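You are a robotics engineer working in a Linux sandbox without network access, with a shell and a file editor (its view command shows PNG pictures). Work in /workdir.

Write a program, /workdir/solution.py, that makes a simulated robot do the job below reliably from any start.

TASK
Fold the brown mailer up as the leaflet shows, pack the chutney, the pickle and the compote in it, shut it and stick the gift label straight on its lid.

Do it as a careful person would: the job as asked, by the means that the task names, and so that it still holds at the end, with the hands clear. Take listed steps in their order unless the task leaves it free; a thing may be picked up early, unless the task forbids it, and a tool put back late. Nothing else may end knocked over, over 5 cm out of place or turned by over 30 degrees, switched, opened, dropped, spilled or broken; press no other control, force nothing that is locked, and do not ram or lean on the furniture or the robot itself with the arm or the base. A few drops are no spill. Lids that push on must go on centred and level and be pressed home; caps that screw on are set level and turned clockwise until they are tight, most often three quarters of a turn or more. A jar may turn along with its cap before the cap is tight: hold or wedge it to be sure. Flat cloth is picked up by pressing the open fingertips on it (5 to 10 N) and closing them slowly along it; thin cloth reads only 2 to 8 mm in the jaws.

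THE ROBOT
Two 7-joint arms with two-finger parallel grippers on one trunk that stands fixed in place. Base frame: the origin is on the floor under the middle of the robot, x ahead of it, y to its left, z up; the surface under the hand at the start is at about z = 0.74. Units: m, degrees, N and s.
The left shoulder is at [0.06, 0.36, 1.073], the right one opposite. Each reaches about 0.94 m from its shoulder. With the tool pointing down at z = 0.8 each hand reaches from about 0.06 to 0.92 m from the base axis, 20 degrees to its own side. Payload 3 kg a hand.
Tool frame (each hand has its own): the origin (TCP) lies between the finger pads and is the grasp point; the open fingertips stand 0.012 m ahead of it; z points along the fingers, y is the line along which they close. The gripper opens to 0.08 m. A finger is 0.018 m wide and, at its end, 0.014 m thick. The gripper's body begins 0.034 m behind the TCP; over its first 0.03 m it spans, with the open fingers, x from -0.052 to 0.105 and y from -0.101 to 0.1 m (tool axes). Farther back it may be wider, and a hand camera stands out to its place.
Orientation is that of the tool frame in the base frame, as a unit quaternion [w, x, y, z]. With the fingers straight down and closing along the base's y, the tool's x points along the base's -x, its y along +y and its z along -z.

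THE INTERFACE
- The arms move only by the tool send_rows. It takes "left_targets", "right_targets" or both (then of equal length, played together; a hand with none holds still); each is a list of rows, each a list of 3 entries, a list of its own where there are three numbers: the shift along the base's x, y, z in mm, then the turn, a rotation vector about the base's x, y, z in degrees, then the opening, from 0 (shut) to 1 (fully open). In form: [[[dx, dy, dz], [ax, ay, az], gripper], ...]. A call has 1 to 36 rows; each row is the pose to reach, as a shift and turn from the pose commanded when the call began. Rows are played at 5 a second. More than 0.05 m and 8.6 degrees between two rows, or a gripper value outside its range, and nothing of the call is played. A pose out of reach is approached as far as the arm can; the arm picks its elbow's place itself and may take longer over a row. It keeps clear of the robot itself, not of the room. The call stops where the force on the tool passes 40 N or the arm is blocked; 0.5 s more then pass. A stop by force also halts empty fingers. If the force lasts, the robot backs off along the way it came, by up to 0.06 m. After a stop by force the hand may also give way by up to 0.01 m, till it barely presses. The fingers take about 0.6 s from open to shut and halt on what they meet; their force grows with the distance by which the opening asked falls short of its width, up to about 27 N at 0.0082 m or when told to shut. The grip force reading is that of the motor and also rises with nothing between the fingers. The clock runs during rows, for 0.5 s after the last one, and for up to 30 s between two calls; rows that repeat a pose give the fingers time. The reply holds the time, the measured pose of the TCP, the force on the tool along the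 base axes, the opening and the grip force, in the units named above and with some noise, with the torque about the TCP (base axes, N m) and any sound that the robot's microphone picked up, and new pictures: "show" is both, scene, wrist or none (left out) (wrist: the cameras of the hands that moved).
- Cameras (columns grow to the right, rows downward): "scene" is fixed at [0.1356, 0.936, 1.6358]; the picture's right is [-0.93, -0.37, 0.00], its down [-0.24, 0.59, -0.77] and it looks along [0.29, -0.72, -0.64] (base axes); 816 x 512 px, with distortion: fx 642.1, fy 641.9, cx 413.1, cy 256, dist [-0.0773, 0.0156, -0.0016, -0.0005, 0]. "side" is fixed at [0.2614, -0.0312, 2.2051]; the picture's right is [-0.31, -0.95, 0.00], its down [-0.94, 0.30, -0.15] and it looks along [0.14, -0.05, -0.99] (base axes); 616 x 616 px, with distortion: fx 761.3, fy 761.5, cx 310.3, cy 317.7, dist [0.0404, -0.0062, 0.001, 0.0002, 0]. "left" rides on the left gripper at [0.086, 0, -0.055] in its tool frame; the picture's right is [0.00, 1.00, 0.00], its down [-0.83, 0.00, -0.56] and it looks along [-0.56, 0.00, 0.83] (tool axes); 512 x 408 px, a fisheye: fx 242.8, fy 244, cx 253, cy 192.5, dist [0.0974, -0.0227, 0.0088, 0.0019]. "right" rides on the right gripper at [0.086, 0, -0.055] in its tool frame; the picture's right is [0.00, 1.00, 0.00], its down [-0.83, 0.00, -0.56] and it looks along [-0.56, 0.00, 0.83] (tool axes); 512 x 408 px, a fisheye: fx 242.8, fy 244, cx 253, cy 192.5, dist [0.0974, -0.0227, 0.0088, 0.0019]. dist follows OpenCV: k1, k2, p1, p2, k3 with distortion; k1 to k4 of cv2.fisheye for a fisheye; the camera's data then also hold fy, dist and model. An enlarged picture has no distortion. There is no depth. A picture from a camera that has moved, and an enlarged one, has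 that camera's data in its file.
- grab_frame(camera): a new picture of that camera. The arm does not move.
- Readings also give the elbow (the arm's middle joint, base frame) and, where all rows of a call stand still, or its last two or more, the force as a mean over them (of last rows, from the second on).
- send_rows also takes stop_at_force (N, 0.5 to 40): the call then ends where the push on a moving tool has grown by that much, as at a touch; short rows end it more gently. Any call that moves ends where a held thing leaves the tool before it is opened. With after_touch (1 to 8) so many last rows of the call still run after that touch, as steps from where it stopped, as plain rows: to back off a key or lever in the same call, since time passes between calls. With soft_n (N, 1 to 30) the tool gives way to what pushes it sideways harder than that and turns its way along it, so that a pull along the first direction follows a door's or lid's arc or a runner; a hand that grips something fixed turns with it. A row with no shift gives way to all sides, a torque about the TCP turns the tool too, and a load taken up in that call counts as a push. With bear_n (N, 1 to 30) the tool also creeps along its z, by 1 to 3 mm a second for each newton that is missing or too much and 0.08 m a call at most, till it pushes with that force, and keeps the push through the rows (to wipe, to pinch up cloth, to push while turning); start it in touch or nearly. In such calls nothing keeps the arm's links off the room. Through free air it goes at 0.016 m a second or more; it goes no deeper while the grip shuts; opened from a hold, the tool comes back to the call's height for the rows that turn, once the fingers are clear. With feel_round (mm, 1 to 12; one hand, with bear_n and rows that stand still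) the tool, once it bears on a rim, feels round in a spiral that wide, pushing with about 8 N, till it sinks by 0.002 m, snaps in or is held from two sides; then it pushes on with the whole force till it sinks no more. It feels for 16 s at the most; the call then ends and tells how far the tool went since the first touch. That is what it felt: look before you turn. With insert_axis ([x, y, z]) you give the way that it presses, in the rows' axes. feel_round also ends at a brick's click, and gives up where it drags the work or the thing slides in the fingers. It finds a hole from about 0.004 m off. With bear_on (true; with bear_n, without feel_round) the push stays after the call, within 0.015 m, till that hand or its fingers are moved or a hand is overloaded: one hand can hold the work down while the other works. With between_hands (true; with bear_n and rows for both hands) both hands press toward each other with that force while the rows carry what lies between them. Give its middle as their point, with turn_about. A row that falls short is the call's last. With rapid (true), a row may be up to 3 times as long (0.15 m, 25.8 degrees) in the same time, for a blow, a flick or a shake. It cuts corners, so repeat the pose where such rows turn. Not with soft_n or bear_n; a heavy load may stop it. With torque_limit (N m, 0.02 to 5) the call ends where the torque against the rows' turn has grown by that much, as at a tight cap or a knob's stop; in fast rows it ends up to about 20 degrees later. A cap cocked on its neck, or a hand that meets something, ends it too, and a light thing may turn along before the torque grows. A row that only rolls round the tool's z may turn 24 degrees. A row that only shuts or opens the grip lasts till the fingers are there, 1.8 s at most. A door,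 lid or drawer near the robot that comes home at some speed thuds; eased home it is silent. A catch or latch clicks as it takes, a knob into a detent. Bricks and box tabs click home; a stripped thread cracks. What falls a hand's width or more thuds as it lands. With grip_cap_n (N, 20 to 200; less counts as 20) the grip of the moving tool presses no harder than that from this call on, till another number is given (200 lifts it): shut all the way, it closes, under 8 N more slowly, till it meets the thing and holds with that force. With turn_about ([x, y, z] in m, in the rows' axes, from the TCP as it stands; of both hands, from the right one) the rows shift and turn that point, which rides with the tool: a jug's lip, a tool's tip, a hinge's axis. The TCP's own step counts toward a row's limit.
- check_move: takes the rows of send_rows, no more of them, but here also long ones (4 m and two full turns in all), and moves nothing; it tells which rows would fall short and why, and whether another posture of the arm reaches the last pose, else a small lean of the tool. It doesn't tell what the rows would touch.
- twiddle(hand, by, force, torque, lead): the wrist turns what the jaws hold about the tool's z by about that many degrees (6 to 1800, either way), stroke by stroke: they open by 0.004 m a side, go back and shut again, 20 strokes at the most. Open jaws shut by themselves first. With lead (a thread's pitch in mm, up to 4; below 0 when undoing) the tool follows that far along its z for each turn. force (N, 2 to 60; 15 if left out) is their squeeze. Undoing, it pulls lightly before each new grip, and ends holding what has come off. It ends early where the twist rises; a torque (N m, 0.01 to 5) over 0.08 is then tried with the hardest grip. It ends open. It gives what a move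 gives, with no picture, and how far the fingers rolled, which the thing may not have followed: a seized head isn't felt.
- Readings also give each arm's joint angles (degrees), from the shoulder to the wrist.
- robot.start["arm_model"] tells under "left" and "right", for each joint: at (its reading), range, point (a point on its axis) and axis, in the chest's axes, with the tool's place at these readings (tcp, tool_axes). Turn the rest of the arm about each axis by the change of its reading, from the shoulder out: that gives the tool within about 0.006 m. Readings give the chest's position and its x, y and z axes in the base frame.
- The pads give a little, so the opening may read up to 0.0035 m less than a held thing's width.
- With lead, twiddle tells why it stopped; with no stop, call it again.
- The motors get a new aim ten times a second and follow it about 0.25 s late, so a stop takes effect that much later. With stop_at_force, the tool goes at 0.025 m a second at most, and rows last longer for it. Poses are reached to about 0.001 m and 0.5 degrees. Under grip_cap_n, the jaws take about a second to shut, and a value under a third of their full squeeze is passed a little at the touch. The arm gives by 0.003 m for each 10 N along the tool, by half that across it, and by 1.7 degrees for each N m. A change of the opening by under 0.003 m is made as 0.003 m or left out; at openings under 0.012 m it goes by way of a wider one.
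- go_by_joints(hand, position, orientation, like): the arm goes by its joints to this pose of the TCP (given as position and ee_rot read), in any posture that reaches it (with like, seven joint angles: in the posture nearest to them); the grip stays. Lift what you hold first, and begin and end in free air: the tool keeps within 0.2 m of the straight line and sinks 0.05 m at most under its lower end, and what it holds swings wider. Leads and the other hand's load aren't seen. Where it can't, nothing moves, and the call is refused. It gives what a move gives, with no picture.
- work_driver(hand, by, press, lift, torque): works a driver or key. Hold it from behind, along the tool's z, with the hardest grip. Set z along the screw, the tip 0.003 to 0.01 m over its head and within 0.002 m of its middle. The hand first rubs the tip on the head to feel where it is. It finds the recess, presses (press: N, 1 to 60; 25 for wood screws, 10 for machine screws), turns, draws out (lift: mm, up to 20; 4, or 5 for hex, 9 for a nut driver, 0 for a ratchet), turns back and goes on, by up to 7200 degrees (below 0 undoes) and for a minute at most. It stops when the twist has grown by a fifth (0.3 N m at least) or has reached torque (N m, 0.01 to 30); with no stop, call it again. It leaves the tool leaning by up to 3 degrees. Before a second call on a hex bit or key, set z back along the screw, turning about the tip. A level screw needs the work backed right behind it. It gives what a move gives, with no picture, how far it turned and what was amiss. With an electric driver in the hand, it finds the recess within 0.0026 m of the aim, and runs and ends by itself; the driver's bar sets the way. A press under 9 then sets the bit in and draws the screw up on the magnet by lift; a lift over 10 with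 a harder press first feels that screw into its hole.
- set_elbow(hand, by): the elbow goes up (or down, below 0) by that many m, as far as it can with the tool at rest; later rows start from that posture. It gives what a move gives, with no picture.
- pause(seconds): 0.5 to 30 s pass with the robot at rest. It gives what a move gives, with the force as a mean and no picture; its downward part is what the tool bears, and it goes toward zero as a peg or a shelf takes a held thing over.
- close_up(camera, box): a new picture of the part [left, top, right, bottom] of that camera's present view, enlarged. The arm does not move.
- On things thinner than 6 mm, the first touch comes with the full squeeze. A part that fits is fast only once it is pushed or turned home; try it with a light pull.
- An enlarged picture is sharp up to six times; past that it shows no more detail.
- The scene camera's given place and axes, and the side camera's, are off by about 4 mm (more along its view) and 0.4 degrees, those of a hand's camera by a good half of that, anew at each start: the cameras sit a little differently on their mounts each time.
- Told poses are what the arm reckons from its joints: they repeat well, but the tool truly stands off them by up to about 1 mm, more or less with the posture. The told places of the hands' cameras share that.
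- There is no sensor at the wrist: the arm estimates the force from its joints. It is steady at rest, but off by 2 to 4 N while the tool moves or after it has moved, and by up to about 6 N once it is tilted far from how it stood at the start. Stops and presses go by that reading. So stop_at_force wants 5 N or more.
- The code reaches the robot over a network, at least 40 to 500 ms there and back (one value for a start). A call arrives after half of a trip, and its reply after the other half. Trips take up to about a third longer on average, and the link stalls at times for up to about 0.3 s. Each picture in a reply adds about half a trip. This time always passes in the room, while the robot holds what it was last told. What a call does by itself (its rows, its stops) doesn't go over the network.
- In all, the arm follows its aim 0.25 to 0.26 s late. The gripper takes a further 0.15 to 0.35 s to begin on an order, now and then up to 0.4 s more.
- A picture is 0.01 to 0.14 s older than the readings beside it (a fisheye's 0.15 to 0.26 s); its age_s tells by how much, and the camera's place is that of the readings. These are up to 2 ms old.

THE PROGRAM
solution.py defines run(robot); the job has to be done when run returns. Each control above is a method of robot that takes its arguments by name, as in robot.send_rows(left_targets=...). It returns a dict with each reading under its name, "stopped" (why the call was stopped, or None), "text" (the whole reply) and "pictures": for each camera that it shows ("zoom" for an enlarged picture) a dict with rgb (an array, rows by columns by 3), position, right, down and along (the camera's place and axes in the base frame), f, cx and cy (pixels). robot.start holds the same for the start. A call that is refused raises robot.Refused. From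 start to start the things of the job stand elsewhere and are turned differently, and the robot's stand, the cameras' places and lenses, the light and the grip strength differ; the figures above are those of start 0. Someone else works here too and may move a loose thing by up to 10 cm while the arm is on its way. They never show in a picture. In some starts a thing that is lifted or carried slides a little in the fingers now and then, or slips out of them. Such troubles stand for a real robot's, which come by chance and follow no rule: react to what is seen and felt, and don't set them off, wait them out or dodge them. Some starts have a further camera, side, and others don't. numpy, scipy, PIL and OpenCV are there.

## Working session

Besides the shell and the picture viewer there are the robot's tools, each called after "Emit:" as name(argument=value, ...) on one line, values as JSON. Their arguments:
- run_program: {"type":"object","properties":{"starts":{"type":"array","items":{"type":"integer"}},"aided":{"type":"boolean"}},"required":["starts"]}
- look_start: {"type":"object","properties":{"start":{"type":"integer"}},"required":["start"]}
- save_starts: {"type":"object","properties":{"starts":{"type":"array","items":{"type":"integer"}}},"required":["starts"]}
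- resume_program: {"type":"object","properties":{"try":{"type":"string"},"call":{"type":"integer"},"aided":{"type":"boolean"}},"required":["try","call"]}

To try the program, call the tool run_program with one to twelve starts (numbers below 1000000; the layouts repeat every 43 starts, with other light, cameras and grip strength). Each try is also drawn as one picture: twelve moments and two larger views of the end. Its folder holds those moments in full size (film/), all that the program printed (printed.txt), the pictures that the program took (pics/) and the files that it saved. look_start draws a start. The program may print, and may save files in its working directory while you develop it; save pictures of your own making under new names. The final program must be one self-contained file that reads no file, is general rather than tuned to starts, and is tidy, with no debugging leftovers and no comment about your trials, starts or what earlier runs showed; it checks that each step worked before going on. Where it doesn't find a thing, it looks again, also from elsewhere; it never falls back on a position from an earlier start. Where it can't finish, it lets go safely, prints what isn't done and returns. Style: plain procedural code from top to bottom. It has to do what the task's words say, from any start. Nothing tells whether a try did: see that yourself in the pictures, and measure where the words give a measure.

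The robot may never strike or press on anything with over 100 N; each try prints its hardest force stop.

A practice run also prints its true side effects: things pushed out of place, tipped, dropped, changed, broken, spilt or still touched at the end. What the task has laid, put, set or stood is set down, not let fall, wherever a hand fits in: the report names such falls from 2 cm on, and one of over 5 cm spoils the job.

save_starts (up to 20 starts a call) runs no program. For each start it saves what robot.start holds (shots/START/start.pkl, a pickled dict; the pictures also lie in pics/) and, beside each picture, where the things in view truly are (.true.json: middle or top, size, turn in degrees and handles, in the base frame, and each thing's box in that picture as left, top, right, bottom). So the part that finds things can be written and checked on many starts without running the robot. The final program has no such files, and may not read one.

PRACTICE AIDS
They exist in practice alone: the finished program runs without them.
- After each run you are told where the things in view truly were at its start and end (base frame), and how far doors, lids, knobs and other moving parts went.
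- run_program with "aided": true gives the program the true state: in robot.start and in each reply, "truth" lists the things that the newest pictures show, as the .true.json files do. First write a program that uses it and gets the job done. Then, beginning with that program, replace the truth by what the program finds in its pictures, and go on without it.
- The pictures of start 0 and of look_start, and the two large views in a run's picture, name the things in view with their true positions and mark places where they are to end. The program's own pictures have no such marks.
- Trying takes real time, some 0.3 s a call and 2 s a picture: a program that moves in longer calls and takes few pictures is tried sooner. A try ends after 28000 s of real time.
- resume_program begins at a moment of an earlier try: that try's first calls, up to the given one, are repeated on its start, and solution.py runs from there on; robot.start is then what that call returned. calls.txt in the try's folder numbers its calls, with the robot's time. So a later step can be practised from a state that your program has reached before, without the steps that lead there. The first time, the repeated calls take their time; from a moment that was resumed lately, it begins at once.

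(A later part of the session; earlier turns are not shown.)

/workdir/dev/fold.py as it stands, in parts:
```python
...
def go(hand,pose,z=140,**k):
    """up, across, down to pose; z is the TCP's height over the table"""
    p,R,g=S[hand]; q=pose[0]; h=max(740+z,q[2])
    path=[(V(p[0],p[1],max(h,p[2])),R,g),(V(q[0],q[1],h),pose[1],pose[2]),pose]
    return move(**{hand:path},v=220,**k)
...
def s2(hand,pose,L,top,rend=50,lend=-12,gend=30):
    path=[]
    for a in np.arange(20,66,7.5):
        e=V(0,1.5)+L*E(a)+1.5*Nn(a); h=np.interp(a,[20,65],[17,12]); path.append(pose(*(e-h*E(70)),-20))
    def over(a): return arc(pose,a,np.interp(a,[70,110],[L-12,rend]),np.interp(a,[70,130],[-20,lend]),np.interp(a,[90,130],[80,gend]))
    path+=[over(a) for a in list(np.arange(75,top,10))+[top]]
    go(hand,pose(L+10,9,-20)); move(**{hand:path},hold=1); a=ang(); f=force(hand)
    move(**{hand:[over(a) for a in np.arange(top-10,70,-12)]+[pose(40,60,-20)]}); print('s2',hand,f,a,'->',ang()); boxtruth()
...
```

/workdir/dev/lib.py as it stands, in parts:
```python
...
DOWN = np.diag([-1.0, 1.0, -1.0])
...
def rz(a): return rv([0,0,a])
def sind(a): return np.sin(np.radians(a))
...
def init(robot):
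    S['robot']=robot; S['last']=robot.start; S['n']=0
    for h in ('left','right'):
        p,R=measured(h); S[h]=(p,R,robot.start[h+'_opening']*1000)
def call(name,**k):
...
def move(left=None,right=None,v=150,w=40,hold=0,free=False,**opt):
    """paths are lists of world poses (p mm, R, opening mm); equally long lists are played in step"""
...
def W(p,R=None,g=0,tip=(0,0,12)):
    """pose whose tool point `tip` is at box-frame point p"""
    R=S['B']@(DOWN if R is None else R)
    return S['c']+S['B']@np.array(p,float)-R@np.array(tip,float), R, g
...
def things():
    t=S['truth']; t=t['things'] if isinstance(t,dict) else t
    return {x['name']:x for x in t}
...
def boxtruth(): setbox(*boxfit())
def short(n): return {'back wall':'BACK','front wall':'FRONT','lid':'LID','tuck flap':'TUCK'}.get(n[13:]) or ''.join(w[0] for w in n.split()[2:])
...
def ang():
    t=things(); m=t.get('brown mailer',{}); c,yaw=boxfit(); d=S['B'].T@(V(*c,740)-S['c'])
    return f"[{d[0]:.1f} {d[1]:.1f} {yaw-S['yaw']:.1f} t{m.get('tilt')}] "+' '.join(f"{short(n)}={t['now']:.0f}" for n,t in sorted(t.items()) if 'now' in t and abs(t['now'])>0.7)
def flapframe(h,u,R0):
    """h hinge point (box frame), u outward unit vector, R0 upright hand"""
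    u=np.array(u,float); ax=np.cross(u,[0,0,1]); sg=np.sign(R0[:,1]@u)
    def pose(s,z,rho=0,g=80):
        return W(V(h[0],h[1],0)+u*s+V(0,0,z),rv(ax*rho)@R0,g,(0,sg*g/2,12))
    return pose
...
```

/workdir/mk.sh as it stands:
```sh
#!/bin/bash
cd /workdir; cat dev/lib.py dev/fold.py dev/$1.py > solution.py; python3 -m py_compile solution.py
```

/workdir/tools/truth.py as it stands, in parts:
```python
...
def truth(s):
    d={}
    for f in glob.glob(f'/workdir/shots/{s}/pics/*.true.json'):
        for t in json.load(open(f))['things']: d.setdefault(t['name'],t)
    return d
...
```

```bash
cd /workdir; cat dev/lib.py; echo ------; cat dev/fold.py; echo -----; cat dev/e11.py
```

```text
import numpy as np, cv2, pickle, json
from scipy.spatial.transform import Rotation as Rot, Slerp
np.set_printoptions(precision=1, suppress=True, linewidth=200)
S = {}
DOWN = np.diag([-1.0, 1.0, -1.0])
def rv(v): return Rot.from_rotvec(np.radians(v)).as_matrix()
def rx(a): return rv([a,0,0])
def ry(a): return rv([0,a,0])
def rz(a): return rv([0,0,a])
def sind(a): return np.sin(np.radians(a))
def cosd(a): return np.cos(np.radians(a))
def V(*a): return np.array(a,float)
def measured(h):
    r=S['last']; q=r[h+'_ee_rot']
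    return np.array(r[h+'_position'])*1000, Rot.from_quat([q[1],q[2],q[3],q[0]]).as_matrix()
def sync(h):
    p,R=measured(h); S[h]=(p,R,S[h][2])
def init(robot):
    S['robot']=robot; S['last']=robot.start; S['n']=0
    for h in ('left','right'):
        p,R=measured(h); S[h]=(p,R,robot.start[h+'_opening']*1000)
def call(name,**k):
    r=getattr(S['robot'],name)(**k)
    if 'left_position' in r:
        S['last']=r
        if name=='send_rows':
            with open('log.jsonl','a') as f: f.write(json.dumps({'k':k,'r':{a:b for a,b in r.items() if a not in('pictures','text','truth')},'truth':r.get('truth')},default=str)+'\n')
        for l in r['text'].split('\n'):
            if 'sound' in l or 'heard' in l or 'click' in l or 'thud' in l: print('  SOUND',l)
    if 'truth' in r: S['truth']=r['truth']
    return r
def steps(a,b,v,w):
    return max(np.linalg.norm(b[0]-a[0])/(v*0.2), np.degrees(Rot.from_matrix(b[1]@a[1].T).magnitude())/(w*0.2),1e-3)
def blend(a,b,t):
    d=Rot.from_matrix(b[1]@a[1].T).as_rotvec()
    return a[0]+(b[0]-a[0])*t, Rot.from_rotvec(d*t).as_matrix()@a[1], a[2]+(b[2]-a[2])*t
def move(left=None,right=None,v=150,w=40,hold=0,free=False,**opt):
    """paths are lists of world poses (p mm, R, opening mm); equally long lists are played in step"""
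    paths={h:(p if isinstance(p,list) else [p]) for h,p in (('left',left),('right',right)) if p is not None}
    n=max(len(p) for p in paths.values())
    paths={h:[S[h]]+p+[p[-1]]*(n-len(p)) for h,p in paths.items()}
    rows={h:[] for h in paths}
    for i in range(n):
        m=int(np.ceil(max(steps(p[i],p[i+1],v,w) for p in paths.values())))
        for h,p in paths.items(): rows[h]+=[blend(p[i],p[i+1],(j+1)/m) for j in range(m)]
    for h in rows: rows[h]+=[rows[h][-1]]*hold
    N=len(rows[h])
    for i in range(0,N,36):
        k={}
        for h in rows:
            p0,R0,_=S[h]
            k[h+'_targets']=[[(p-p0).round(3).tolist(),np.degrees(Rot.from_matrix(R@R0.T).as_rotvec()).round(3).tolist(),float(np.clip(g/80,0,1))] for p,R,g in rows[h][i:i+36]]
        before={h:S[h] for h in rows}
        r=call('send_rows',**k,**opt)
        for h in rows: S[h]=rows[h][i:i+36][-1]
        bad=[l for l in r['text'].split('\n') if 'out of reach' in l]
        if bad:
            print('  SHORT',bad)
            for h in rows:
                if any(l.startswith(h) for l in bad): sync(h)
        if r['stopped']:
            if 'stop_at_force' not in opt: print('  STOP',r['stopped'][:90])
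            sync('left'); sync('right')
            return r
    for h in rows:
        e=measured(h)[0]-S[h][0]
        if np.linalg.norm(e)>9 and 'bear_n' not in opt: print('  off',h,e, [l for l in r['text'].split('\n') if ':' not in l or 'short' in l])
        if free or 'bear_n' in opt: sync(h)
    return r
def setbox(c,yaw): S['c']=V(c[0],c[1],740); S['yaw']=yaw; S['B']=rz(yaw)
def W(p,R=None,g=0,tip=(0,0,12)):
    """pose whose tool point `tip` is at box-frame point p"""
    R=S['B']@(DOWN if R is None else R)
    return S['c']+S['B']@np.array(p,float)-R@np.array(tip,float), R, g
def where(h,tip=(0,0,12)):
    p,R=measured(h); return S['B'].T@(p+R@np.array(tip,float)-S['c'])
def force(h): return S['B'].T@np.array(S['last'][h+'_contact_force'])
def things():
    t=S['truth']; t=t['things'] if isinstance(t,dict) else t
    return {x['name']:x for x in t}
PIV={'':(0,0),' back wall':(66.5,0),' front wall':(-66.5,0),' left outer wall':(0,108.4),' right outer wall':(0,-108.4)}
FLAT={' lid':(135.4,0),' tuck flap':(265.2,0),' left wall top':(0,177.4),' right wall top':(0,-177.4),' left inner wall':(0,184.2),' right inner wall':(0,-184.2),' left back ear':(101.7,105),' right back ear':(101.7,-105),' left front ear':(-101.7,105),' right front ear':(-101.7,-105),' left lid wing':(198.7,97),' right lid wing':(198.7,-97)}
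def boxfit():
    t=things(); A=[];Bw=[]
    for n,p in {**PIV,**FLAT}.items():
        x=t.get('brown mailer'+n)
        if x is None: continue
        q=x.get('pivot',x['centre'])
        if n in FLAT and q[2]>0.7425: continue
        A.append(p); Bw.append(np.array(q[:2])*1000)
    A=np.array(A,float); Bw=np.array(Bw); m=t.get('brown mailer')
    a=A-A.mean(0); b=Bw-Bw.mean(0); sn=(a[:,0]*b[:,1]-a[:,1]*b[:,0]).sum(); cs=(a*b).sum()
    if m: sn+=3000*sind(m['yaw']+90); cs+=3000*cosd(m['yaw']+90)
    yaw=np.degrees(np.arctan2(sn,cs))
    return Bw.mean(0)-rz(yaw)[:2,:2]@A.mean(0),yaw
def boxtruth(): setbox(*boxfit())
def short(n): return {'back wall':'BACK','front wall':'FRONT','lid':'LID','tuck flap':'TUCK'}.get(n[13:]) or ''.join(w[0] for w in n.split()[2:])
def report(tag,cams=('side','scene'),save=True):
    d={}
    for c in cams:
        r=call('grab_frame',camera=c); d.update(things())
        if save: cv2.imwrite(f"v{S['n']:02d}_{tag}_{c}.png",r['pictures'][c]['rgb'][:,:,::-1])
    S['n']+=1; S['seen']=d
    m=d.get('brown mailer',{})
    if m: m=((S['B'].T@(np.array(m['centre'])*1000-S['c'])).round(0).tolist(),round(m['yaw']+90-S['yaw']),m['tilt'])
    print(tag,'t=%.0f'%S['last']['time_s'],m,' '.join(f"{short(n)}={t['now']:.0f}" for n,t in sorted(d.items()) if 'now' in t and abs(t['now'])>0.5),'| L',where('left'),force('left'),'R',where('right'),force('right'))
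def zoom(tag,cam,p,half=150):
    """enlarged picture round a box-frame point"""
    c=S.setdefault('cams',{}).get(cam)
    if c is None or cam in ('left','right'): c=S['cams'][cam]=call('grab_frame',camera=cam)['pictures'][cam]
    d=(S['c']+S['B']@np.array(p,float))/1000-c['position']; z=d@c['along']
    u=c['cx']+c['f']*(d@c['right'])/z; v=c['cy']+c['f']*(d@c['down'])/z; s=half/1000*c['f']/z; H,Wd=c['rgb'].shape[:2]
    r=call('close_up',camera=cam,box=[int(max(0,u-s)),int(max(0,v-s)),int(min(Wd,u+s)),int(min(H,v+s))])
    cv2.imwrite(f"z{S['n']:02d}_{tag}_{cam}.png",r['pictures']['zoom']['rgb'][:,:,::-1]); S['n']+=1
def press(h,n):
    r=move(**{h:S[h]},hold=8,bear_n=n,bear_on=True); return r
def ang():
    t=things(); m=t.get('brown mailer',{}); c,yaw=boxfit(); d=S['B'].T@(V(*c,740)-S['c'])
    return f"[{d[0]:.1f} {d[1]:.1f} {yaw-S['yaw']:.1f} t{m.get('tilt')}] "+' '.join(f"{short(n)}={t['now']:.0f}" for n,t in sorted(t.items()) if 'now' in t and abs(t['now'])>0.7)
def flapframe(h,u,R0):
    """h hinge point (box frame), u outward unit vector, R0 upright hand"""
    u=np.array(u,float); ax=np.cross(u,[0,0,1]); sg=np.sign(R0[:,1]@u)
    def pose(s,z,rho=0,g=80):
        return W(V(h[0],h[1],0)+u*s+V(0,0,z),rv(ax*rho)@R0,g,(0,sg*g/2,12))
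    return pose
def arc(pose,a,r,rho=0,g=80):
    return pose(r*cosd(a)+1.5*sind(a),1.5+r*sind(a)-1.5*cosd(a),rho,g)
def clearview():
    move(left=(V(400,420,1100),DOWN,80),right=(V(400,-450,1100),DOWN,80)); call('grab_frame',camera='side')
def pic(tag,c):
    r=call('grab_frame',camera=c); cv2.imwrite(f"v{S['n']:02d}_{tag}_{c}.png",r['pictures'][c]['rgb'][:,:,::-1]); S['n']+=1
def hold(hand,x,y,lean=12,z=-3):
    sg=1 if hand=='left' else -1; R=rx(-sg*lean)@rz(-90*sg)@DOWN
    move(**{hand:W((x,y,100),R,80)}); move(**{hand:W((x,y,10),R,80)}); move(**{hand:W((x,y,z),R,80)},v=25)
def up(hand,dz=90):
    p,R,g=S[hand]; move(**{hand:(p+V(0,0,dz),R,g)})
def E(a): return V(cosd(a),sind(a))
def Nn(a): return V(sind(a),-cosd(a))
def chain(th,sm,d): return V(0,1.5)+69*E(th)+7*E(th+sm/2)+d*E(th+sm)+1.5*Nn(th+sm)
def liftpath(pose,L,cut=4,s0=0,top=54,t=-3.5):
    r=L-cut
    return [pose(s0+r*cosd(a),0.2+r*sind(a),t) for a in np.arange(6,top+1,6)]
def toedge(hand,pose,L,cut=4,t=-3.5):
    move(**{hand:[pose(L+8,110,t),pose(L+8,6,t)]}); f0=force(hand); move(**{hand:[pose(L+6,0.2,t),pose(L-cut,0.2,t)]},v=25)
    print('  edge',force(hand)-f0)
def stage1(hand,pose,L,top=66):
    toedge(hand,pose,L); move(**{hand:liftpath(pose,L,4,0,top)}); print('  lift',force(hand),ang())
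    move(**{hand:[pose(L*cosd(top)+6,L*sind(top)+6,-3.5),pose(L+6,L*sind(top),-10),pose(L+8,12,-20)]}); print('  rest',ang())
def stage2(pose,L,top,rend=48,lend=0):
    path=[]
    for a in np.arange(20,66,7.5):    # edge rides on the pad
        ln=20; e=V(0,1.5)+L*E(a)+1.5*Nn(a); h=np.interp(a,[20,65],[17,12])
        path.append(pose(*(e-h*E(90-ln)),-ln))
    for a in list(np.arange(75,top,10))+[top]:
        path.append(arc(pose,a,np.interp(a,[70,110],[L-12,rend]),np.interp(a,[70,130],[-20,lend])))
    return path
------
SG={'left':1,'right':-1}
def go(hand,pose,z=140,**k):
    """up, across, down to pose; z is the TCP's height over the table"""
    p,R,g=S[hand]; q=pose[0]; h=max(740+z,q[2])
    path=[(V(p[0],p[1],max(h,p[2])),R,g),(V(q[0],q[1],h),pose[1],pose[2]),pose]
    return move(**{hand:path},v=220,**k)
def bear(hand,n,f0):
    for _ in range(3):
        e=n-(force(hand)[2]-f0)
        if abs(e)<3: break
        p,R,g=S[hand]; move(**{hand:(p-V(0,0,np.clip(e/3,-6,6)),R,g)},v=30)
def holdat(hand,x,y,lean=12,R=None,z=-3,g=80):
    sg=SG[hand]; R=rx(-sg*lean)@(rz(-90*sg)@DOWN if R is None else R)
    go(hand,W((x,y,12),R,g)); f0=force(hand)[2]; move(**{hand:W((x,y,z),R,g)},v=30); bear(hand,28,f0); boxtruth()
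def focus(x0,x1,y0,y1,cam='side'):
    c=S['robot'].start['pictures'][cam]; P=np.array([(S['c']+S['B']@V(x,y,0))/1000-c['position'] for x in (x0,x1) for y in (y0,y1)])
    z=P@c['along']; u=c['cx']+c['f']*(P@c['right'])/z; v=c['cy']+c['f']*(P@c['down'])/z
    call('close_up',camera=cam,box=[int(u.min()),int(v.min()),int(u.max()),int(v.max())]); print([short(n) for n in things()])
def s1(hand,pose,L,top=66,cut=4,t=-3.5):
    go(hand,pose(L+8,7,t)); f0=force(hand); move(**{hand:[pose(L+6,0.2,t),pose(L-cut,0.2,t)]},v=25); f=force(hand)-f0
    move(**{hand:liftpath(pose,L,cut,0,top)}); a=ang()
    move(**{hand:[pose(L*cosd(top)+6,L*sind(top)+6,-3.5),pose(L+6,L*sind(top),-10)]}); print('s1',hand,f,a,'->',ang()); boxtruth()
def s2(hand,pose,L,top,rend=50,lend=-12,gend=30):
    path=[]
    for a in np.arange(20,66,7.5):
        e=V(0,1.5)+L*E(a)+1.5*Nn(a); h=np.interp(a,[20,65],[17,12]); path.append(pose(*(e-h*E(70)),-20))
    def over(a): return arc(pose,a,np.interp(a,[70,110],[L-12,rend]),np.interp(a,[70,130],[-20,lend]),np.interp(a,[90,130],[80,gend]))
    path+=[over(a) for a in list(np.arange(75,top,10))+[top]]
    go(hand,pose(L+10,9,-20)); move(**{hand:path},hold=1); a=ang(); f=force(hand)
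    move(**{hand:[over(a) for a in np.arange(top-10,70,-12)]+[pose(40,60,-20)]}); print('s2',hand,f,a,'->',ang()); boxtruth()
def earin(hand):
    sg=SG[hand]; R=rz(-90*sg)@DOWN; g=64
    def at(a,z=44):
        c=1.5+7*abs(cosd(a))+9*abs(sind(a))+np.interp(a,[0,60],[5,0])
        x=-80+42*sind(a)-c*cosd(a); y=105+42*cosd(a)+c*sind(a)
        return W((x-7-g/2,sg*y,z),R,g)
    go(hand,at(-20)); move(**{hand:[at(a) for a in np.arange(-10,141,10)]}); print('ear',force(hand),ang())
    move(**{hand:[W((-76,sg*66,44),R,24),W((-72,sg*64,44),R,3)]},v=50,hold=4); print('ear',force(hand),S['last'][hand+'_opening'],ang())
    move(**{hand:[W((-70,sg*64,44),R,40)]},v=20); up(hand,60); print('ear rest',ang()); boxtruth()
def backup(hand):
    sg=SG[hand]
    def at(w,g):
        q=V(66.5,1.5)+33*E(w)+48*E(w+90)
        return W((q[0],sg*105,q[1]),ry(48-w)@DOWN,g,(0,0,0))
    go(hand,at(0,50)); move(**{hand:at(0,0)},hold=4); print('pinch',force(hand),S['last'][hand+'_opening'],ang())
    move(**{hand:[at(w,0) for w in np.arange(7,57,7)]}); print('stroke',force(hand),ang())
    f0=force(hand)[2]
    move(**{hand:W((42,sg*105,46),ry(-6)@DOWN,9,(0,0,0))},hold=3); print('loose',force(hand),ang())
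    for x,z in ((32,41),(22,35),(18,30),(18,27)):
        move(**{hand:W((x,sg*105,z),ry(-3)@DOWN,9,(0,0,0))},v=40); print('palm',z,force(hand),ang())
    p,R,g=S[hand]; move(**{hand:(p,R,0)},hold=3); print('held',force(hand),ang()); boxtruth()
def look(tag):
    pic(tag,'scene'); pic(tag,'side')
def part1():
    clearview(); boxtruth()
    focus(-130,110,-230,230); holdat('left',215,15,0,DOWN)
    front=flapframe((-66.5,-32),(-1,0,0),rz(90)@DOWN)
    s1('right',front,69); up('right')
    holdat('left',10,215)
    ear=flapframe((92,-105),(0,-1,0),DOWN)
    s1('right',ear,62); s2('right',ear,62,178)
    s1('right',flapframe((0,-184.5),(0,-1,0),DOWN),66)
    front=flapframe((-66.5,-45),(-1,0,0),rz(90)@DOWN)
    s2('right',front,69,135,56)
    earin('right'); up('left')
    holdat('right',10,-160)
    earin('left')
    ear=flapframe((92,105),(0,1,0),DOWN)
    s1('left',ear,62); s2('left',ear,62,178)
    s1('left',flapframe((0,184.5),(0,1,0),DOWN),66)
    up('right'); up('left',120)
-----
def side(hand,sg):
    inner=flapframe((0,sg*184.5),(0,sg,0),DOWN); mid=flapframe((0,sg*181),(0,sg,0),DOWN)
    pose=flapframe((0,sg*108.5),(0,sg,0),DOWN)
    stage1(hand,inner,66)
    p=stage2(inner,66,95,52)
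    move(**{hand:p[:4]}); print('s2',force(hand),ang())
    move(**{hand:p[4:]}); print('s2',force(hand),ang())
    for seg in ((110,125,140),(155,170,180)):
        move(**{hand:[pose(*chain(0,s,50),-8) for s in seg]}); print(seg[-1],force(hand),ang())
    move(**{hand:[pose(*chain(0,s,50),-3) for s in (160,140,120,100,80)]+[pose(100,50,0)]}); print('rest',ang())
    def pin(th,lean,g): 
        q=V(0,1.5)+69*E(th)+7*E((th+90+lean)/2)+40*E(90+lean)
        return W((0,sg*(108.5+q[0]),q[1]),rx(sg*lean)@DOWN,g)
    move(**{hand:pin(0,0,50)}); move(**{hand:pin(0,0,0)},hold=4); print('pinch',force(hand),S['last'][hand+'_opening'],ang())
    for seg in ((15,30,45),(60,75,90)):
        move(**{hand:[pin(t,0,0) for t in seg]}); print(seg[-1],force(hand),ang())
    move(**{hand:[pin(t,0,0) for t in (75,60,45)]}); print('back',force(hand),ang())
    move(**{hand:pin(45,0,80)},hold=3); up(hand,70); print('rest',ang())
    def st(th,b,m,g): return pose(*(V(0,1.5)+b*E(th)+m*Nn(th)),th-90,g)
    move(**{hand:st(48,140,14,54)})
    for seg in (((48,90,14,54),),((52,66,12,54),),((65,62,6,50),(78,60,2,47),(90,58,1.5,45)),((90,45,1.5,40),(90,30,1.5,32)),((90,30,1.5,20),),((90,30,1.5,12),),((90,30,5-3.5,0),)):
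        path=[st(*q) for q in seg]
        if seg[-1][3]==0: p,R,_=st(90,30,1.5,10); path=[(p,R,0)]
        move(**{hand:path},v=80,hold=2); print(seg[-1],force(hand),S['last'][hand+'_opening'],ang())
    p,R,_=S[hand]; move(**{hand:(p,R,40)},hold=3); up(hand); print('end',ang())
def run(robot):
    init(robot); clearview(); boxtruth()
    hold('right',0,-215,15,-2); boxtruth()
    move(left=W((0,200,200),DOWN,80)); call('grab_frame',camera='left'); print([short(n) for n in things()])
    side('left',1)
    zoom('a','left',(0,100,30),120)
```

View /workdir/start0/pics/000_scene.png

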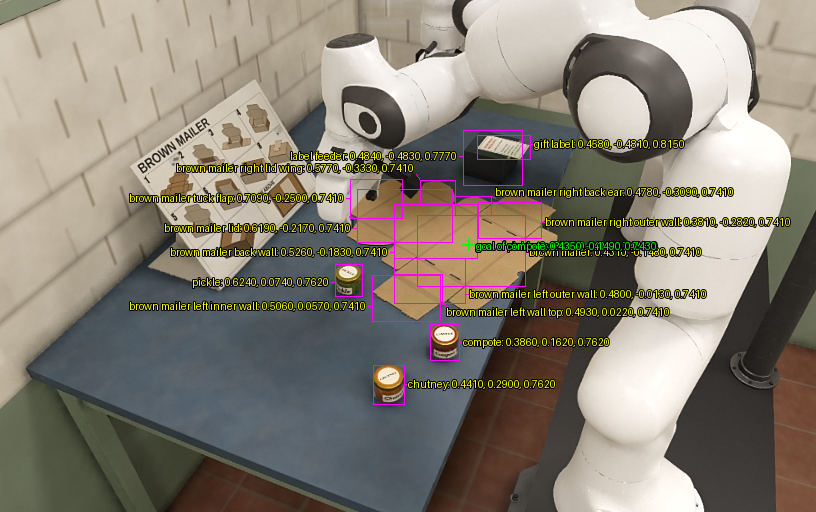

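```bash
cd /workdir; ls runs | tail -5; ls runs/024_start12 runs/024_start12/film; cat runs/024_start12/printed.txt; cat runs/024_start12/calls.txt | cut -c1-150; nproc; free -g
```

```text
020_start12
021_start12
022_start12
023_start12
024_start12
runs/024_start12:
calls.txt
film
film.png
log.jsonl
pics
printed.txt
solution.py
v00_a_scene.png
v01_a_side.png

runs/024_start12/film:
00_0s.png
01_15s.png
02_27s.png
03_39s.png
04_51s.png
05_64s.png
06_85s.png
07_97s.png
08_110s.png
09_123s.png
10_136s.png
11_141s.png
['', '', 'i', '', '', '', '', 'riw', 'rwt', 'rfe', 'liw']
  off left [ 0.4 -0.6 11.4] []
  off left [ 0.9 -0.8 13.8] []
s1 right [-6.3 -1.   1.2] [7.9 -1.3 0.4 t0] FRONT=60 -> [7.7 -1.3 0.4 t0] FRONT=26
s1 right [-0.4 -7.7  2.6] [0.2 0.4 0.0 t0] rbe=65 -> [0.2 0.5 0.0 t0] rbe=30
s2 right [-5.3 -1.7 13.2] [-0.0 -0.1 0.0 t0] lbe=1 rbe=172 -> [-0.0 -0.1 0.0 t0] lbe=1 rbe=91
s1 right [-1.2 -8.7  2.6] [0.3 0.5 -0.1 t0] lbe=1 rbe=91 riw=60 rwt=5 -> [0.3 0.5 -0.1 t0] lbe=1 rbe=91 riw=26
s2 right [-1.8  0.6  6. ] [7.1 -0.6 1.5 t0] FRONT=128 lbe=1 rbe=91 -> [7.0 -0.8 1.5 t0] FRONT=64 lbe=1 rbe=91
ear [-2.5 -3.1  1.7] [3.5 1.3 0.6 t0] FRONT=122 lbe=1 lfe=-1 riw=26 rwt=1
ear [-1.6 -0.4  0.9] 0.0027 [3.5 1.3 0.6 t0] FRONT=100 lbe=1 lfe=-1 riw=26 rwt=1
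ear rest [6.4 0.7 1.2 t0] FRONT=70 lbe=1 lfe=-1 rfe=1 riw=25
  off right [ 0.7 -0.2 10.1] []
ear [-0.4  2.5 -0.5] [0.8 0.0 -0.1 t0] FRONT=67 lfe=140 rbe=91 rfe=-7 riw=25
ear [3.3 3.4 0.3] 0.0102 [-0.6 -0.8 0.4 t0] FRONT=85 lfe=172 rbe=91 rfe=-14 riw=25
ear rest [-0.6 -0.8 0.4 t0] FRONT=69 lfe=94 rbe=91 rfe=-7 riw=25
s1 left [-0.8 10.5  1.7] [1.0 -0.2 -0.4 t0] lbe=68 lfe=93 llw=1 rbe=91 rfe=-7 riw=25 -> [1.1 -0.3 -0.4 t0] lbe=32 llw=1 rbe=91 rfe=-7 riw=25
s2 left [-3.9  6.4 10.8] [0.2 0.1 -0.1 t0] lbe=172 llw=1 rbe=91 rfe=-7 riw=25 -> [0.1 0.1 -0.0 t0] lbe=91 llw=1 rbe=91 rfe=-7 riw=25
s1 left [-0.4 12.9  2.2] [0.2 -1.8 0.2 t0] lbe=91 lfe=93 liw=61 lwt=3 rbe=91 rfe=-7 riw=25 -> [0.2 -1.8 0.2 t0] lbe=91 lfe=93 liw=27 rbe=91 rfe=-7 riw=25
pinch [-1.4  0.4  0.2] 0.0027 [-0.9 -0.1 0.2 t0] liw=27 rbe=90 rfe=-7 riw=25 rlw=1
stroke [0.1 0.1 4.2] [-3.3 1.6 -0.5 t0] BACK=52 FRONT=68 liw=27 rbe=89 rfe=-7 riw=25 rlw=1
loose [-0.2  0.4  0.5] [-6.2 1.7 -1.1 t17] BACK=17 FRONT=67 lfe=93 liw=27 rbe=89 rfe=-7 riw=25 rlw=1
palm 41 [0.2 0.4 1.2] [-6.1 1.6 -1.2 t16] BACK=17 FRONT=66 lfe=93 liw=27 rbe=89 rfe=-7 riw=25 rlw=1
palm 35 [1.  0.1 0.6] [-7.7 2.0 -1.4 t12] BACK=17 FRONT=65 lfe=93 liw=27 rbe=89 rfe=-7 riw=25 rlw=1
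palm 30 [-0.2 -0.4  0.4] [-8.6 1.9 -1.3 t10] BACK=17 FRONT=65 lfe=93 liw=27 rbe=89 rfe=-7 riw=25 rlw=1
palm 27 [-0.4 -0.1  0.3] [-8.6 1.9 -1.3 t9] BACK=17 FRONT=65 lfe=93 liw=27 rbe=89 rfe=-7 riw=25 rlw=1
held [-0.5 -0.2  0.3] [-8.6 1.9 -1.3 t9] BACK=17 FRONT=65 lfe=93 liw=27 rbe=89 rfe=-7 riw=25 rlw=1
1 2.6 s send_rows
2 2.8 s grab_frame
3 3.0 s close_up
4 7.1 s send_rows
5 8.3 s send_rows
6 9.1 s send_rows
7 9.9 s send_rows
8 14.7 s send_rows
9 16.4 s send_rows
10 19.3 s send_rows
11 21.5 s send_rows
12 22.8 s send_rows
13 27.2 s send_rows
14 28.4 s send_rows
15 29.2 s send_rows
16 33.1 s send_rows
17 34.7 s send_rows
18 37.6 s send_rows
19 39.1 s send_rows
20 41.1 s send_rows
21 45.7 s send_rows
22 48.3 s send_rows
23 50.8 s send_rows
24 52.4 s send_rows
25 55.2 s send_rows
26 56.6 s send_rows
27 60.6 s send_rows
28 64.3 s send_rows
29 66.1 s send_rows
30 68.4 s send_rows
31 72.2 s send_rows
32 74.3 s send_rows
33 75.6 s send_rows
34 76.6 s send_rows
35 77.8 s send_rows
36 80.0 s send_rows
37 81.3 s send_rows
38 82.1 s send_rows
39 84.8 s send_rows
40 88.7 s send_rows
41 90.7 s send_rows
42 92.0 s send_rows
43 93.3 s send_rows
44 97.1 s send_rows
45 98.8 s send_rows
46 101.7 s send_rows
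47 102.9 s send_rows
48 104.9 s send_rows
49 109.5 s send_rows
50 113.0 s send_rows
51 115.5 s send_rows
52 117.2 s send_rows
53 120.0 s send_rows
54 121.3 s send_rows
55 122.5 s send_rows
56 125.1 s send_rows
57 129.3 s send_rows
58 131.7 s send_rows
59 134.0 s send_rows
60 135.4 s send_rows
61 136.5 s send_rows
62 137.5 s send_rows
63 138.3 s send_rows
64 139.2 s send_rows
65 141.0 s send_rows
66 141.1 s grab_frame
67 141.4 s grab_frame
2
               total        used        free      shared  buff/cache   available
Mem:               3           0           3           0           0           3
Swap:              0           0           0
```

View /workdir/runs/024_start12/film.png

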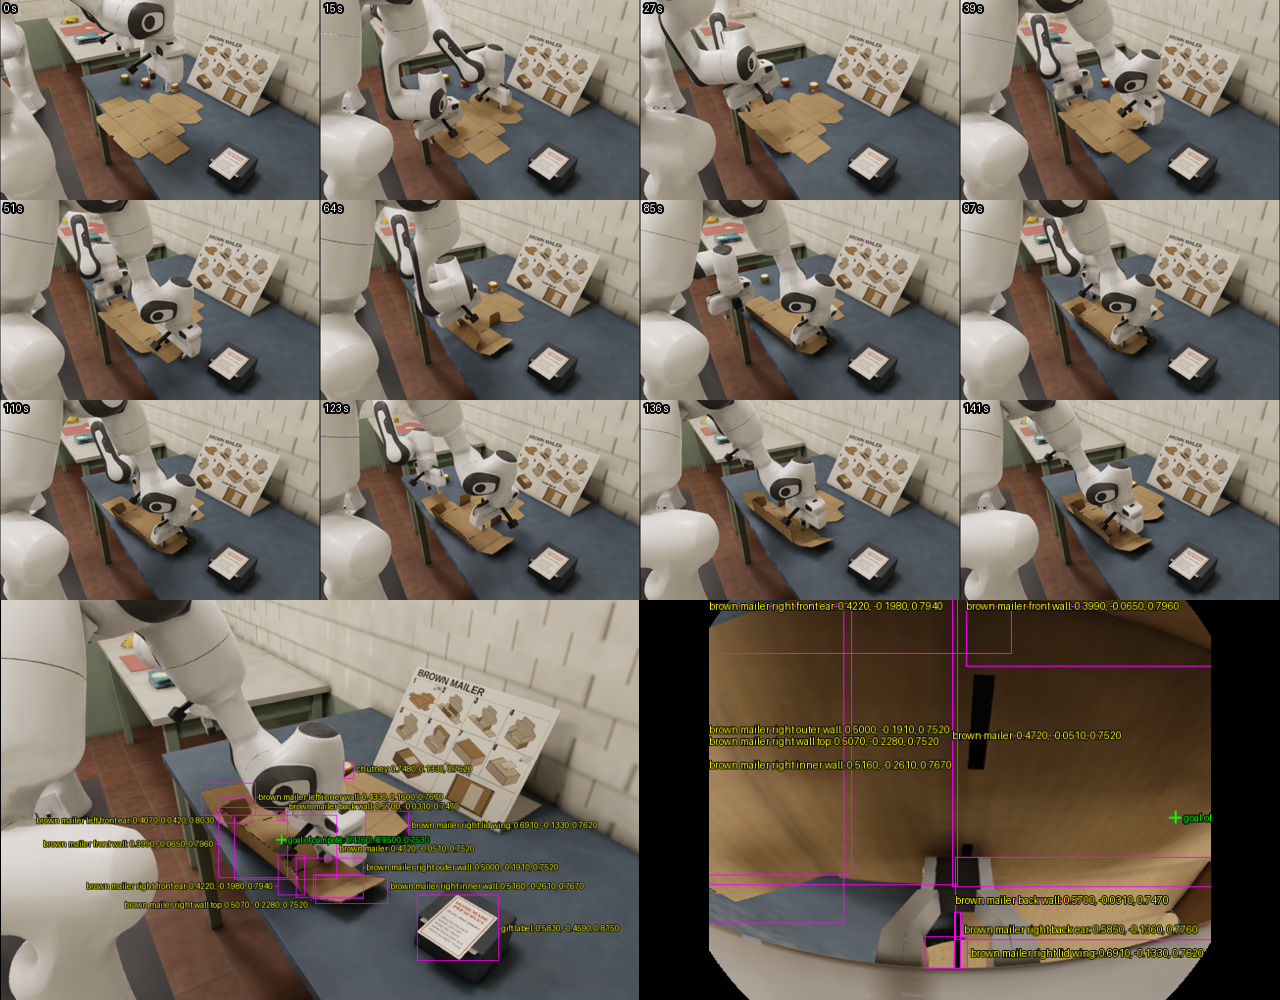

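```bash
cd /workdir; ls view | tail -50; cat tools/mont.py tools/lg.py tools/cam.py tools/truth.py; python3 -c "
import json
t=json.load(open('shots/12/pics/000_side.true.json')) if False else None
"; ls shots/12 shots/12/pics
```

```text
bf.png
leaf.png
m.png
ortho_all.png
side_all.png
import sys,cv2,glob,numpy as np,os
# mont.py out cols width patterns...
out,cols,w=sys.argv[1],int(sys.argv[2]),int(sys.argv[3]); fs=[]
for p in sys.argv[4:]: fs+=sorted(glob.glob(p))
ims=[]
for f in fs:
    im=cv2.imread(f); s=w/im.shape[1]; im=cv2.resize(im,(w,int(im.shape[0]*s)),interpolation=cv2.INTER_AREA if s<1 else cv2.INTER_CUBIC)
    cv2.putText(im,os.path.basename(f)[:-4],(4,16),0,0.55,(0,255,255),1); ims.append(im)
rows=[]
for i in range(0,len(ims),cols):
    r=ims[i:i+cols]; h=max(x.shape[0] for x in r)
    r=[np.pad(x,((0,h-x.shape[0]),(0,0),(0,0))) for x in r]+[np.zeros((h,w,3),np.uint8)]*(cols-len(r)); rows.append(np.hstack(r))
cv2.imwrite('/workdir/view/'+out+'.png',np.vstack(rows))
import sys,json,numpy as np
np.set_printoptions(precision=1,suppress=True,linewidth=200)
d=sys.argv[1]; a,b=int(sys.argv[2]),int(sys.argv[3])
for i,l in enumerate(open(d+'/log.jsonl')):
    if a<=i<b:
        j=json.loads(l); r=j['r']
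        print(i,'t%.1f'%r['time_s'],*[f"{h[0].upper() if h+'_targets' in j['k'] else h[0]} {np.array(r[h+'_position'])*1000} {r[h+'_contact_force']}" for h in ('left','right')],r['stopped'] and 'STOP' or '')
import numpy as np, cv2
def project(cam, pts):
    pts=np.asarray(pts,float); d=pts-np.asarray(cam['position'])
    x=d@np.asarray(cam['right']); y=d@np.asarray(cam['down']); z=d@np.asarray(cam['along'])
    k=cam.get('dist'); fy=cam.get('fy',cam['f'])
    if cam.get('model')=='fisheye':
        r=np.hypot(x,y); t=np.arctan2(r,z); t2=t*t
        s=t*(1+t2*(k[0]+t2*(k[1]+t2*(k[2]+t2*k[3]))))/np.maximum(r,1e-9)
        u,v=x*s,y*s
    else:
        u,v=x/z,y/z
        if k is not None:
            r2=u*u+v*v; g=1+r2*(k[0]+r2*(k[1]+r2*k[4]))
            u,v=u*g+2*k[2]*u*v+k[3]*(r2+2*u*u), v*g+k[2]*(r2+2*v*v)+2*k[3]*u*v
    return np.stack([cam['cx']+cam['f']*u, cam['cy']+fy*v],-1)
def ortho(cam, c, yaw, xr, yr, z, res):
    xs=np.arange(xr[1],xr[0],-res); ys=np.arange(yr[1],yr[0],-res)
    X,Y=np.meshgrid(xs,ys,indexing='ij'); a=np.radians(yaw)
    P=np.stack([c[0]+X*np.cos(a)-Y*np.sin(a), c[1]+X*np.sin(a)+Y*np.cos(a), np.full_like(X,z)],-1)
    uv=project(cam,P).astype(np.float32)
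    return cv2.remap(cam['rgb'],uv[...,0],uv[...,1],cv2.INTER_CUBIC)
import json,glob,pickle
def truth(s):
    d={}
    for f in glob.glob(f'/workdir/shots/{s}/pics/*.true.json'):
        for t in json.load(open(f))['things']: d.setdefault(t['name'],t)
    return d
def start(s): return pickle.load(open(f'/workdir/shots/{s}/start.pkl','rb'))
shots/12:
pics
start.pkl

shots/12/pics:
000_left.json
000_left.png
000_left.true.json
000_right.json
000_right.png
000_right.true.json
000_scene.json
000_scene.png
000_scene.true.json
000_side.json
000_side.png
000_side.true.json
```

View /workdir/view/leaf.png

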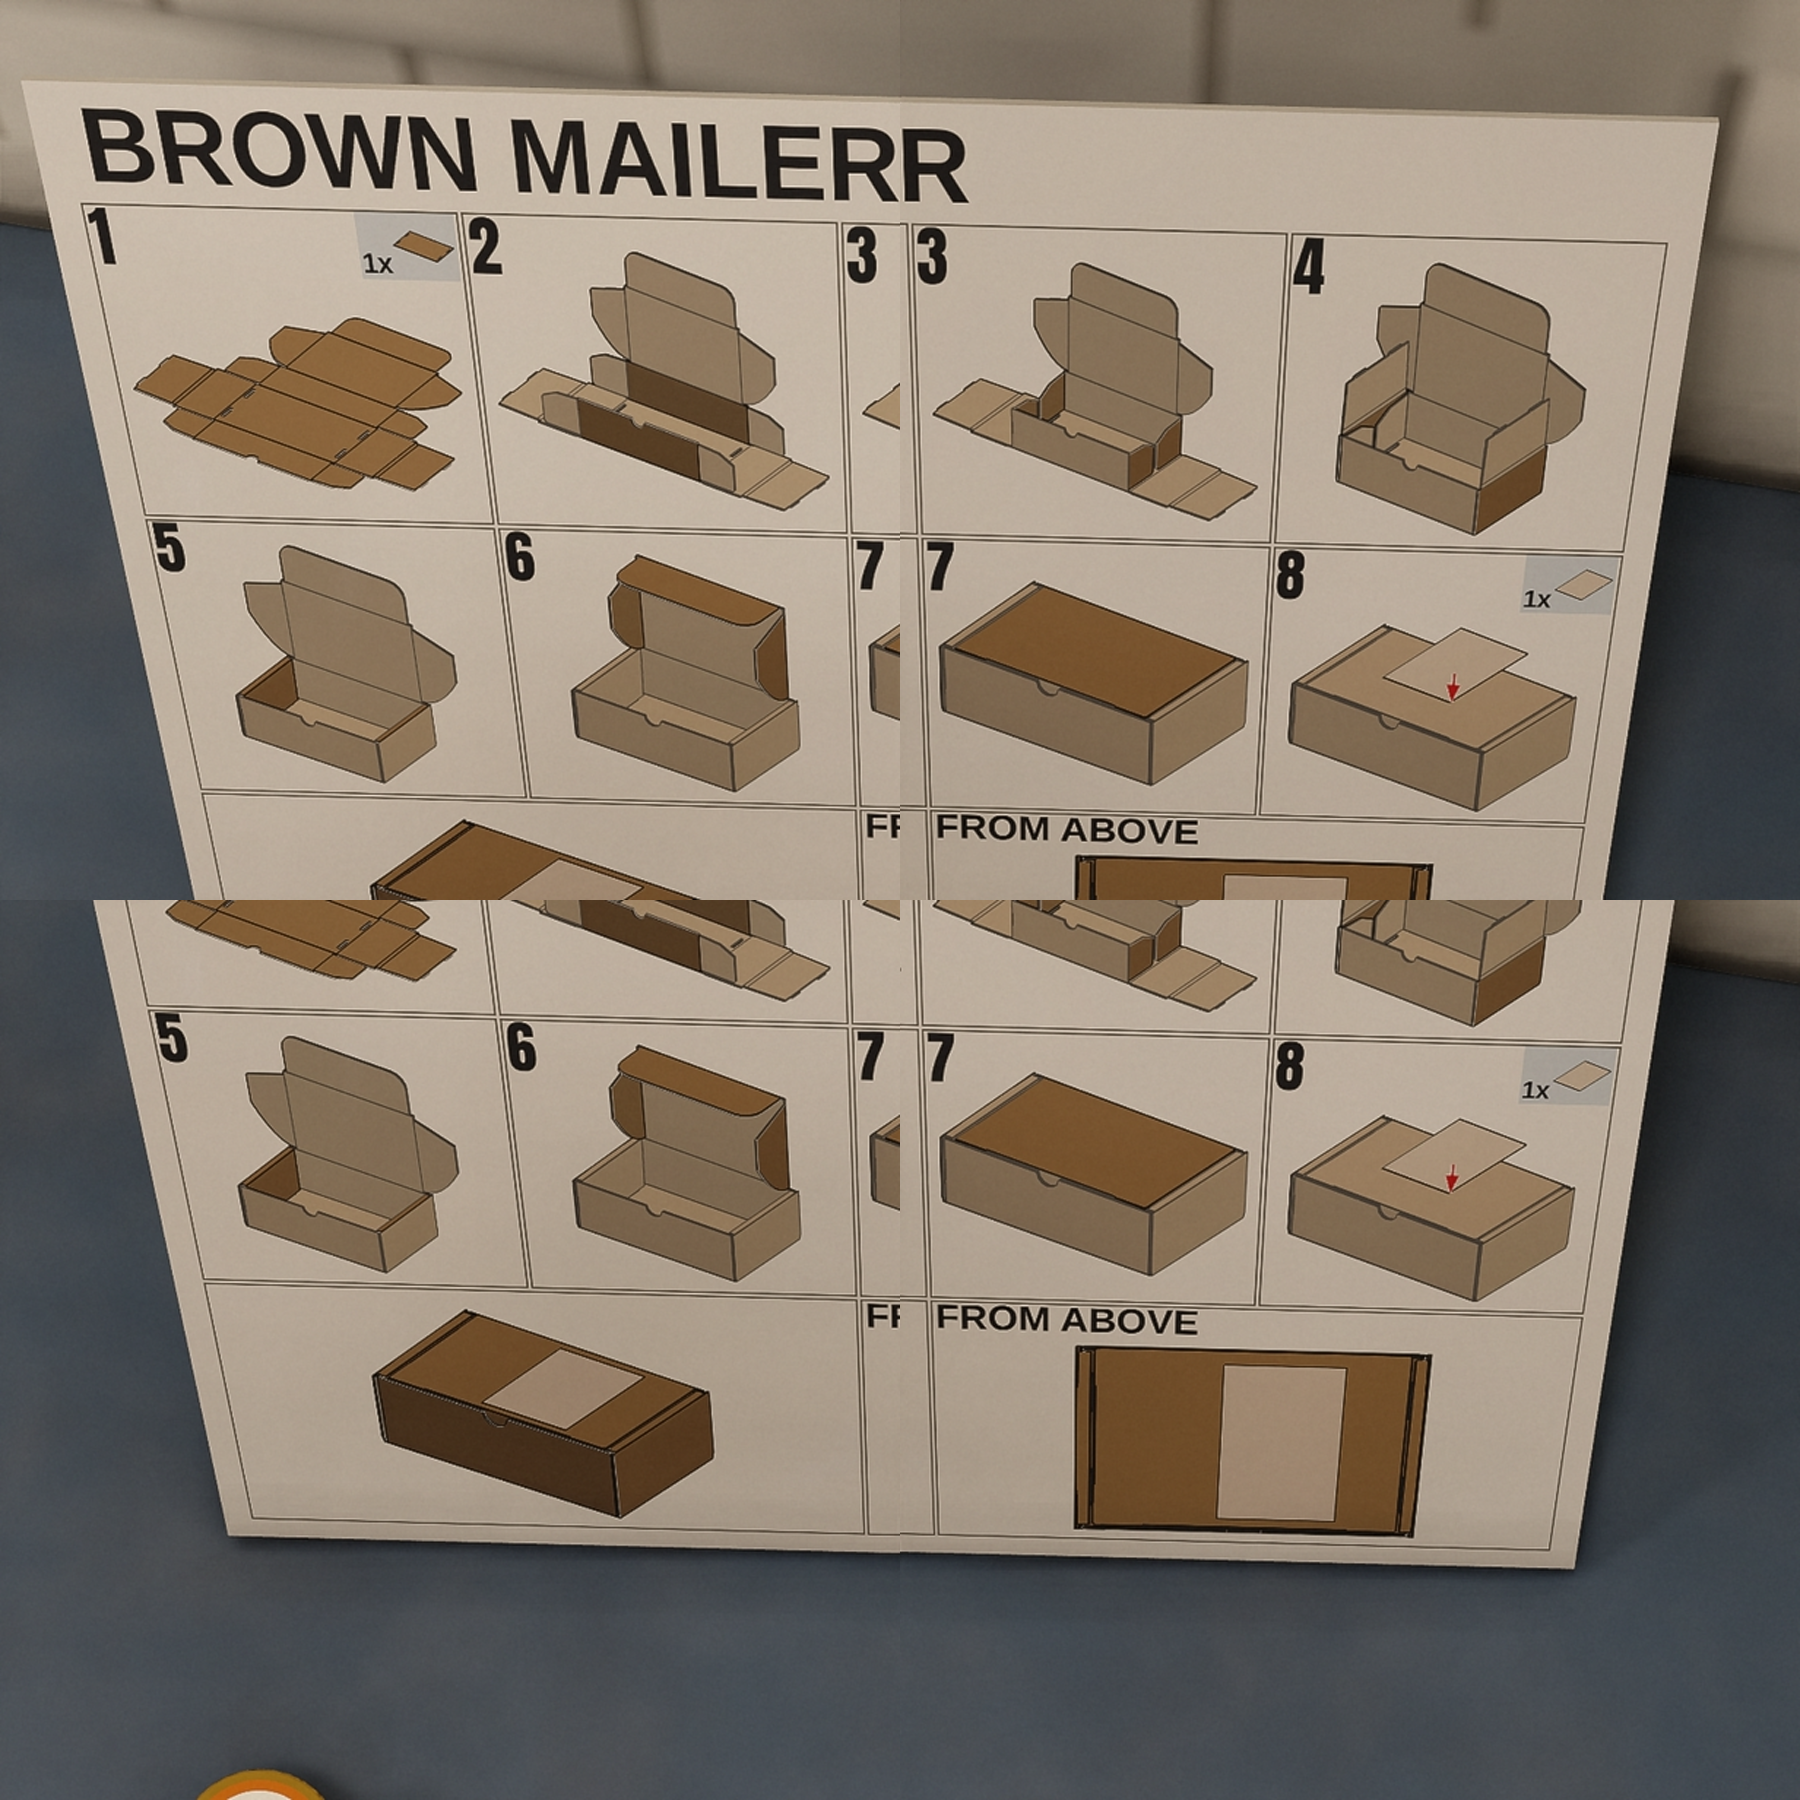

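```bash
cd /workdir; python3 -c "
import sys; sys.path.insert(0,'tools')
from truth import *
t=truth(12)
for n,x in t.items(): print(json.dumps(x))
"; python3 -c "
import json
print([ (k,v) for k,v in json.load(open('/workdir/shots/12/pics/000_side.true.json')).items() if k!='things'])"
```

```text
{"name": "brown mailer", "centre": [0.461, -0.05, 0.741], "size": [0.216, 0.133, 0.003], "yaw": -81.0, "tilt": 0, "foot_top_z": [0.74, 0.743], "box": [204, 320, 302, 382]}
{"name": "chutney", "centre": [0.749, 0.117, 0.762], "size": [0.052, 0.052, 0.045], "yaw": -11.0, "tilt": 0, "foot_top_z": [0.74, 0.785], "box": [186, 196, 213, 225]}
{"name": "brown mailer inside", "top": [0.465, -0.05, 0.743], "size": [0.172, 0.106], "yaw": -81.0}
{"name": "pickle", "centre": [0.563, 0.342, 0.762], "size": [0.052, 0.052, 0.045], "yaw": -173.0, "tilt": 0, "foot_top_z": [0.74, 0.785]}
{"name": "compote", "centre": [0.644, 0.242, 0.762], "size": [0.052, 0.052, 0.045], "yaw": -111.0, "tilt": 0, "foot_top_z": [0.74, 0.785], "box": [120, 234, 150, 261]}
{"name": "gift label", "centre": [0.583, -0.459, 0.815], "size": [0.076, 0.114, 0.0], "yaw": -76.0, "tilt": 0, "foot_top_z": [0.814, 0.816], "box": [432, 295, 474, 352]}
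{"name": "brown mailer left inner wall", "centre": [0.426, 0.165, 0.742], "handles": [[0.422, 0.191, 0.742]], "moves": "turns", "axis": [0.99, 0.16, 0.0], "pivot": [0.431, 0.131, 0.742], "now": 0.0, "shut_open": [90.0, 0.0], "box": [136, 322, 170, 380]}
{"name": "brown mailer left back ear", "centre": [0.538, 0.099, 0.742], "handles": [[0.53, 0.123, 0.742]], "moves": "turns", "axis": [0.99, 0.16, 0.0], "pivot": [0.545, 0.07, 0.742], "now": 0.0, "shut_open": [90.0, 0.0], "box": [178, 291, 206, 319]}
{"name": "brown mailer left wall top", "centre": [0.432, 0.128, 0.742], "moves": "turns", "axis": [0.99, 0.16, 0.0], "pivot": [0.433, 0.125, 0.742], "now": 0.0, "shut_open": [90.0, 0.0], "box": [169, 322, 173, 380]}
{"name": "brown mailer left outer wall", "centre": [0.438, 0.091, 0.742], "moves": "turns", "axis": [0.99, 0.16, 0.0], "pivot": [0.444, 0.057, 0.741], "now": 0.0, "shut_open": [90.0, 0.0], "box": [171, 320, 204, 382]}
{"name": "brown mailer right wall top", "centre": [0.491, -0.229, 0.742], "moves": "turns", "axis": [-0.99, -0.16, 0.0], "pivot": [0.49, -0.225, 0.742], "now": 0.0, "shut_open": [90.0, 0.0]}
{"name": "brown mailer right outer wall", "centre": [0.485, -0.191, 0.742], "moves": "turns", "axis": [-0.99, -0.16, 0.0], "pivot": [0.479, -0.157, 0.741], "now": 0.0, "shut_open": [90.0, 0.0], "box": [302, 320, 332, 382]}
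{"name": "brown mailer right inner wall", "centre": [0.497, -0.265, 0.742], "handles": [[0.501, -0.291, 0.742]], "moves": "turns", "axis": [-0.99, -0.16, 0.0], "pivot": [0.491, -0.232, 0.742], "now": 0.0, "shut_open": [90.0, 0.0]}
{"name": "brown mailer left lid wing", "centre": [0.64, 0.104, 0.742], "handles": [[0.65, 0.132, 0.742]], "moves": "turns", "axis": [0.99, 0.16, 0.0], "pivot": [0.642, 0.078, 0.741], "now": 0.0, "shut_open": [90.0, 0.0], "box": [184, 236, 211, 289]}
{"name": "brown mailer right front ear", "centre": [0.385, -0.2, 0.741], "handles": [[0.393, -0.223, 0.742]], "moves": "turns", "axis": [-0.99, -0.16, 0.0], "pivot": [0.378, -0.17, 0.741], "now": 0.0, "shut_open": [90.0, 0.0], "box": [300, 383, 328, 394]}
{"name": "brown mailer right back ear", "centre": [0.582, -0.167, 0.742], "handles": [[0.582, -0.192, 0.742]], "moves": "turns", "axis": [-0.99, -0.16, 0.0], "pivot": [0.579, -0.137, 0.742], "now": 0.0, "shut_open": [90.0, 0.0], "box": [300, 291, 328, 319]}
[('time_s', 0.0)]
```

```bash
cd /workdir; cat > dev/e13.py <<'EOF'
def run(robot):
    init(robot); call('grab_frame',camera='side'); call('grab_frame',camera='scene'); print([short(n) for n in things()]); boxtruth(); print(ang())
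    R=rz(90)@DOWN
    front=flapframe((-66.5,-45),(-1,0,0),R)
    for back in (45,30):
        go('right',W((-45,-45,30),R,0)); x=-66.5-28.5/np.tan(np.radians(back))+1.5/sind(back)+12
        move(right=W((x,-45,30),R,0),v=60); a=ang(); move(right=W((-45,-45,30),R,0),v=60); print('back',a,'->',ang())
        s2('right',front,69,135,56)
EOF
./mk.sh e13
```

```text
(no output)
```

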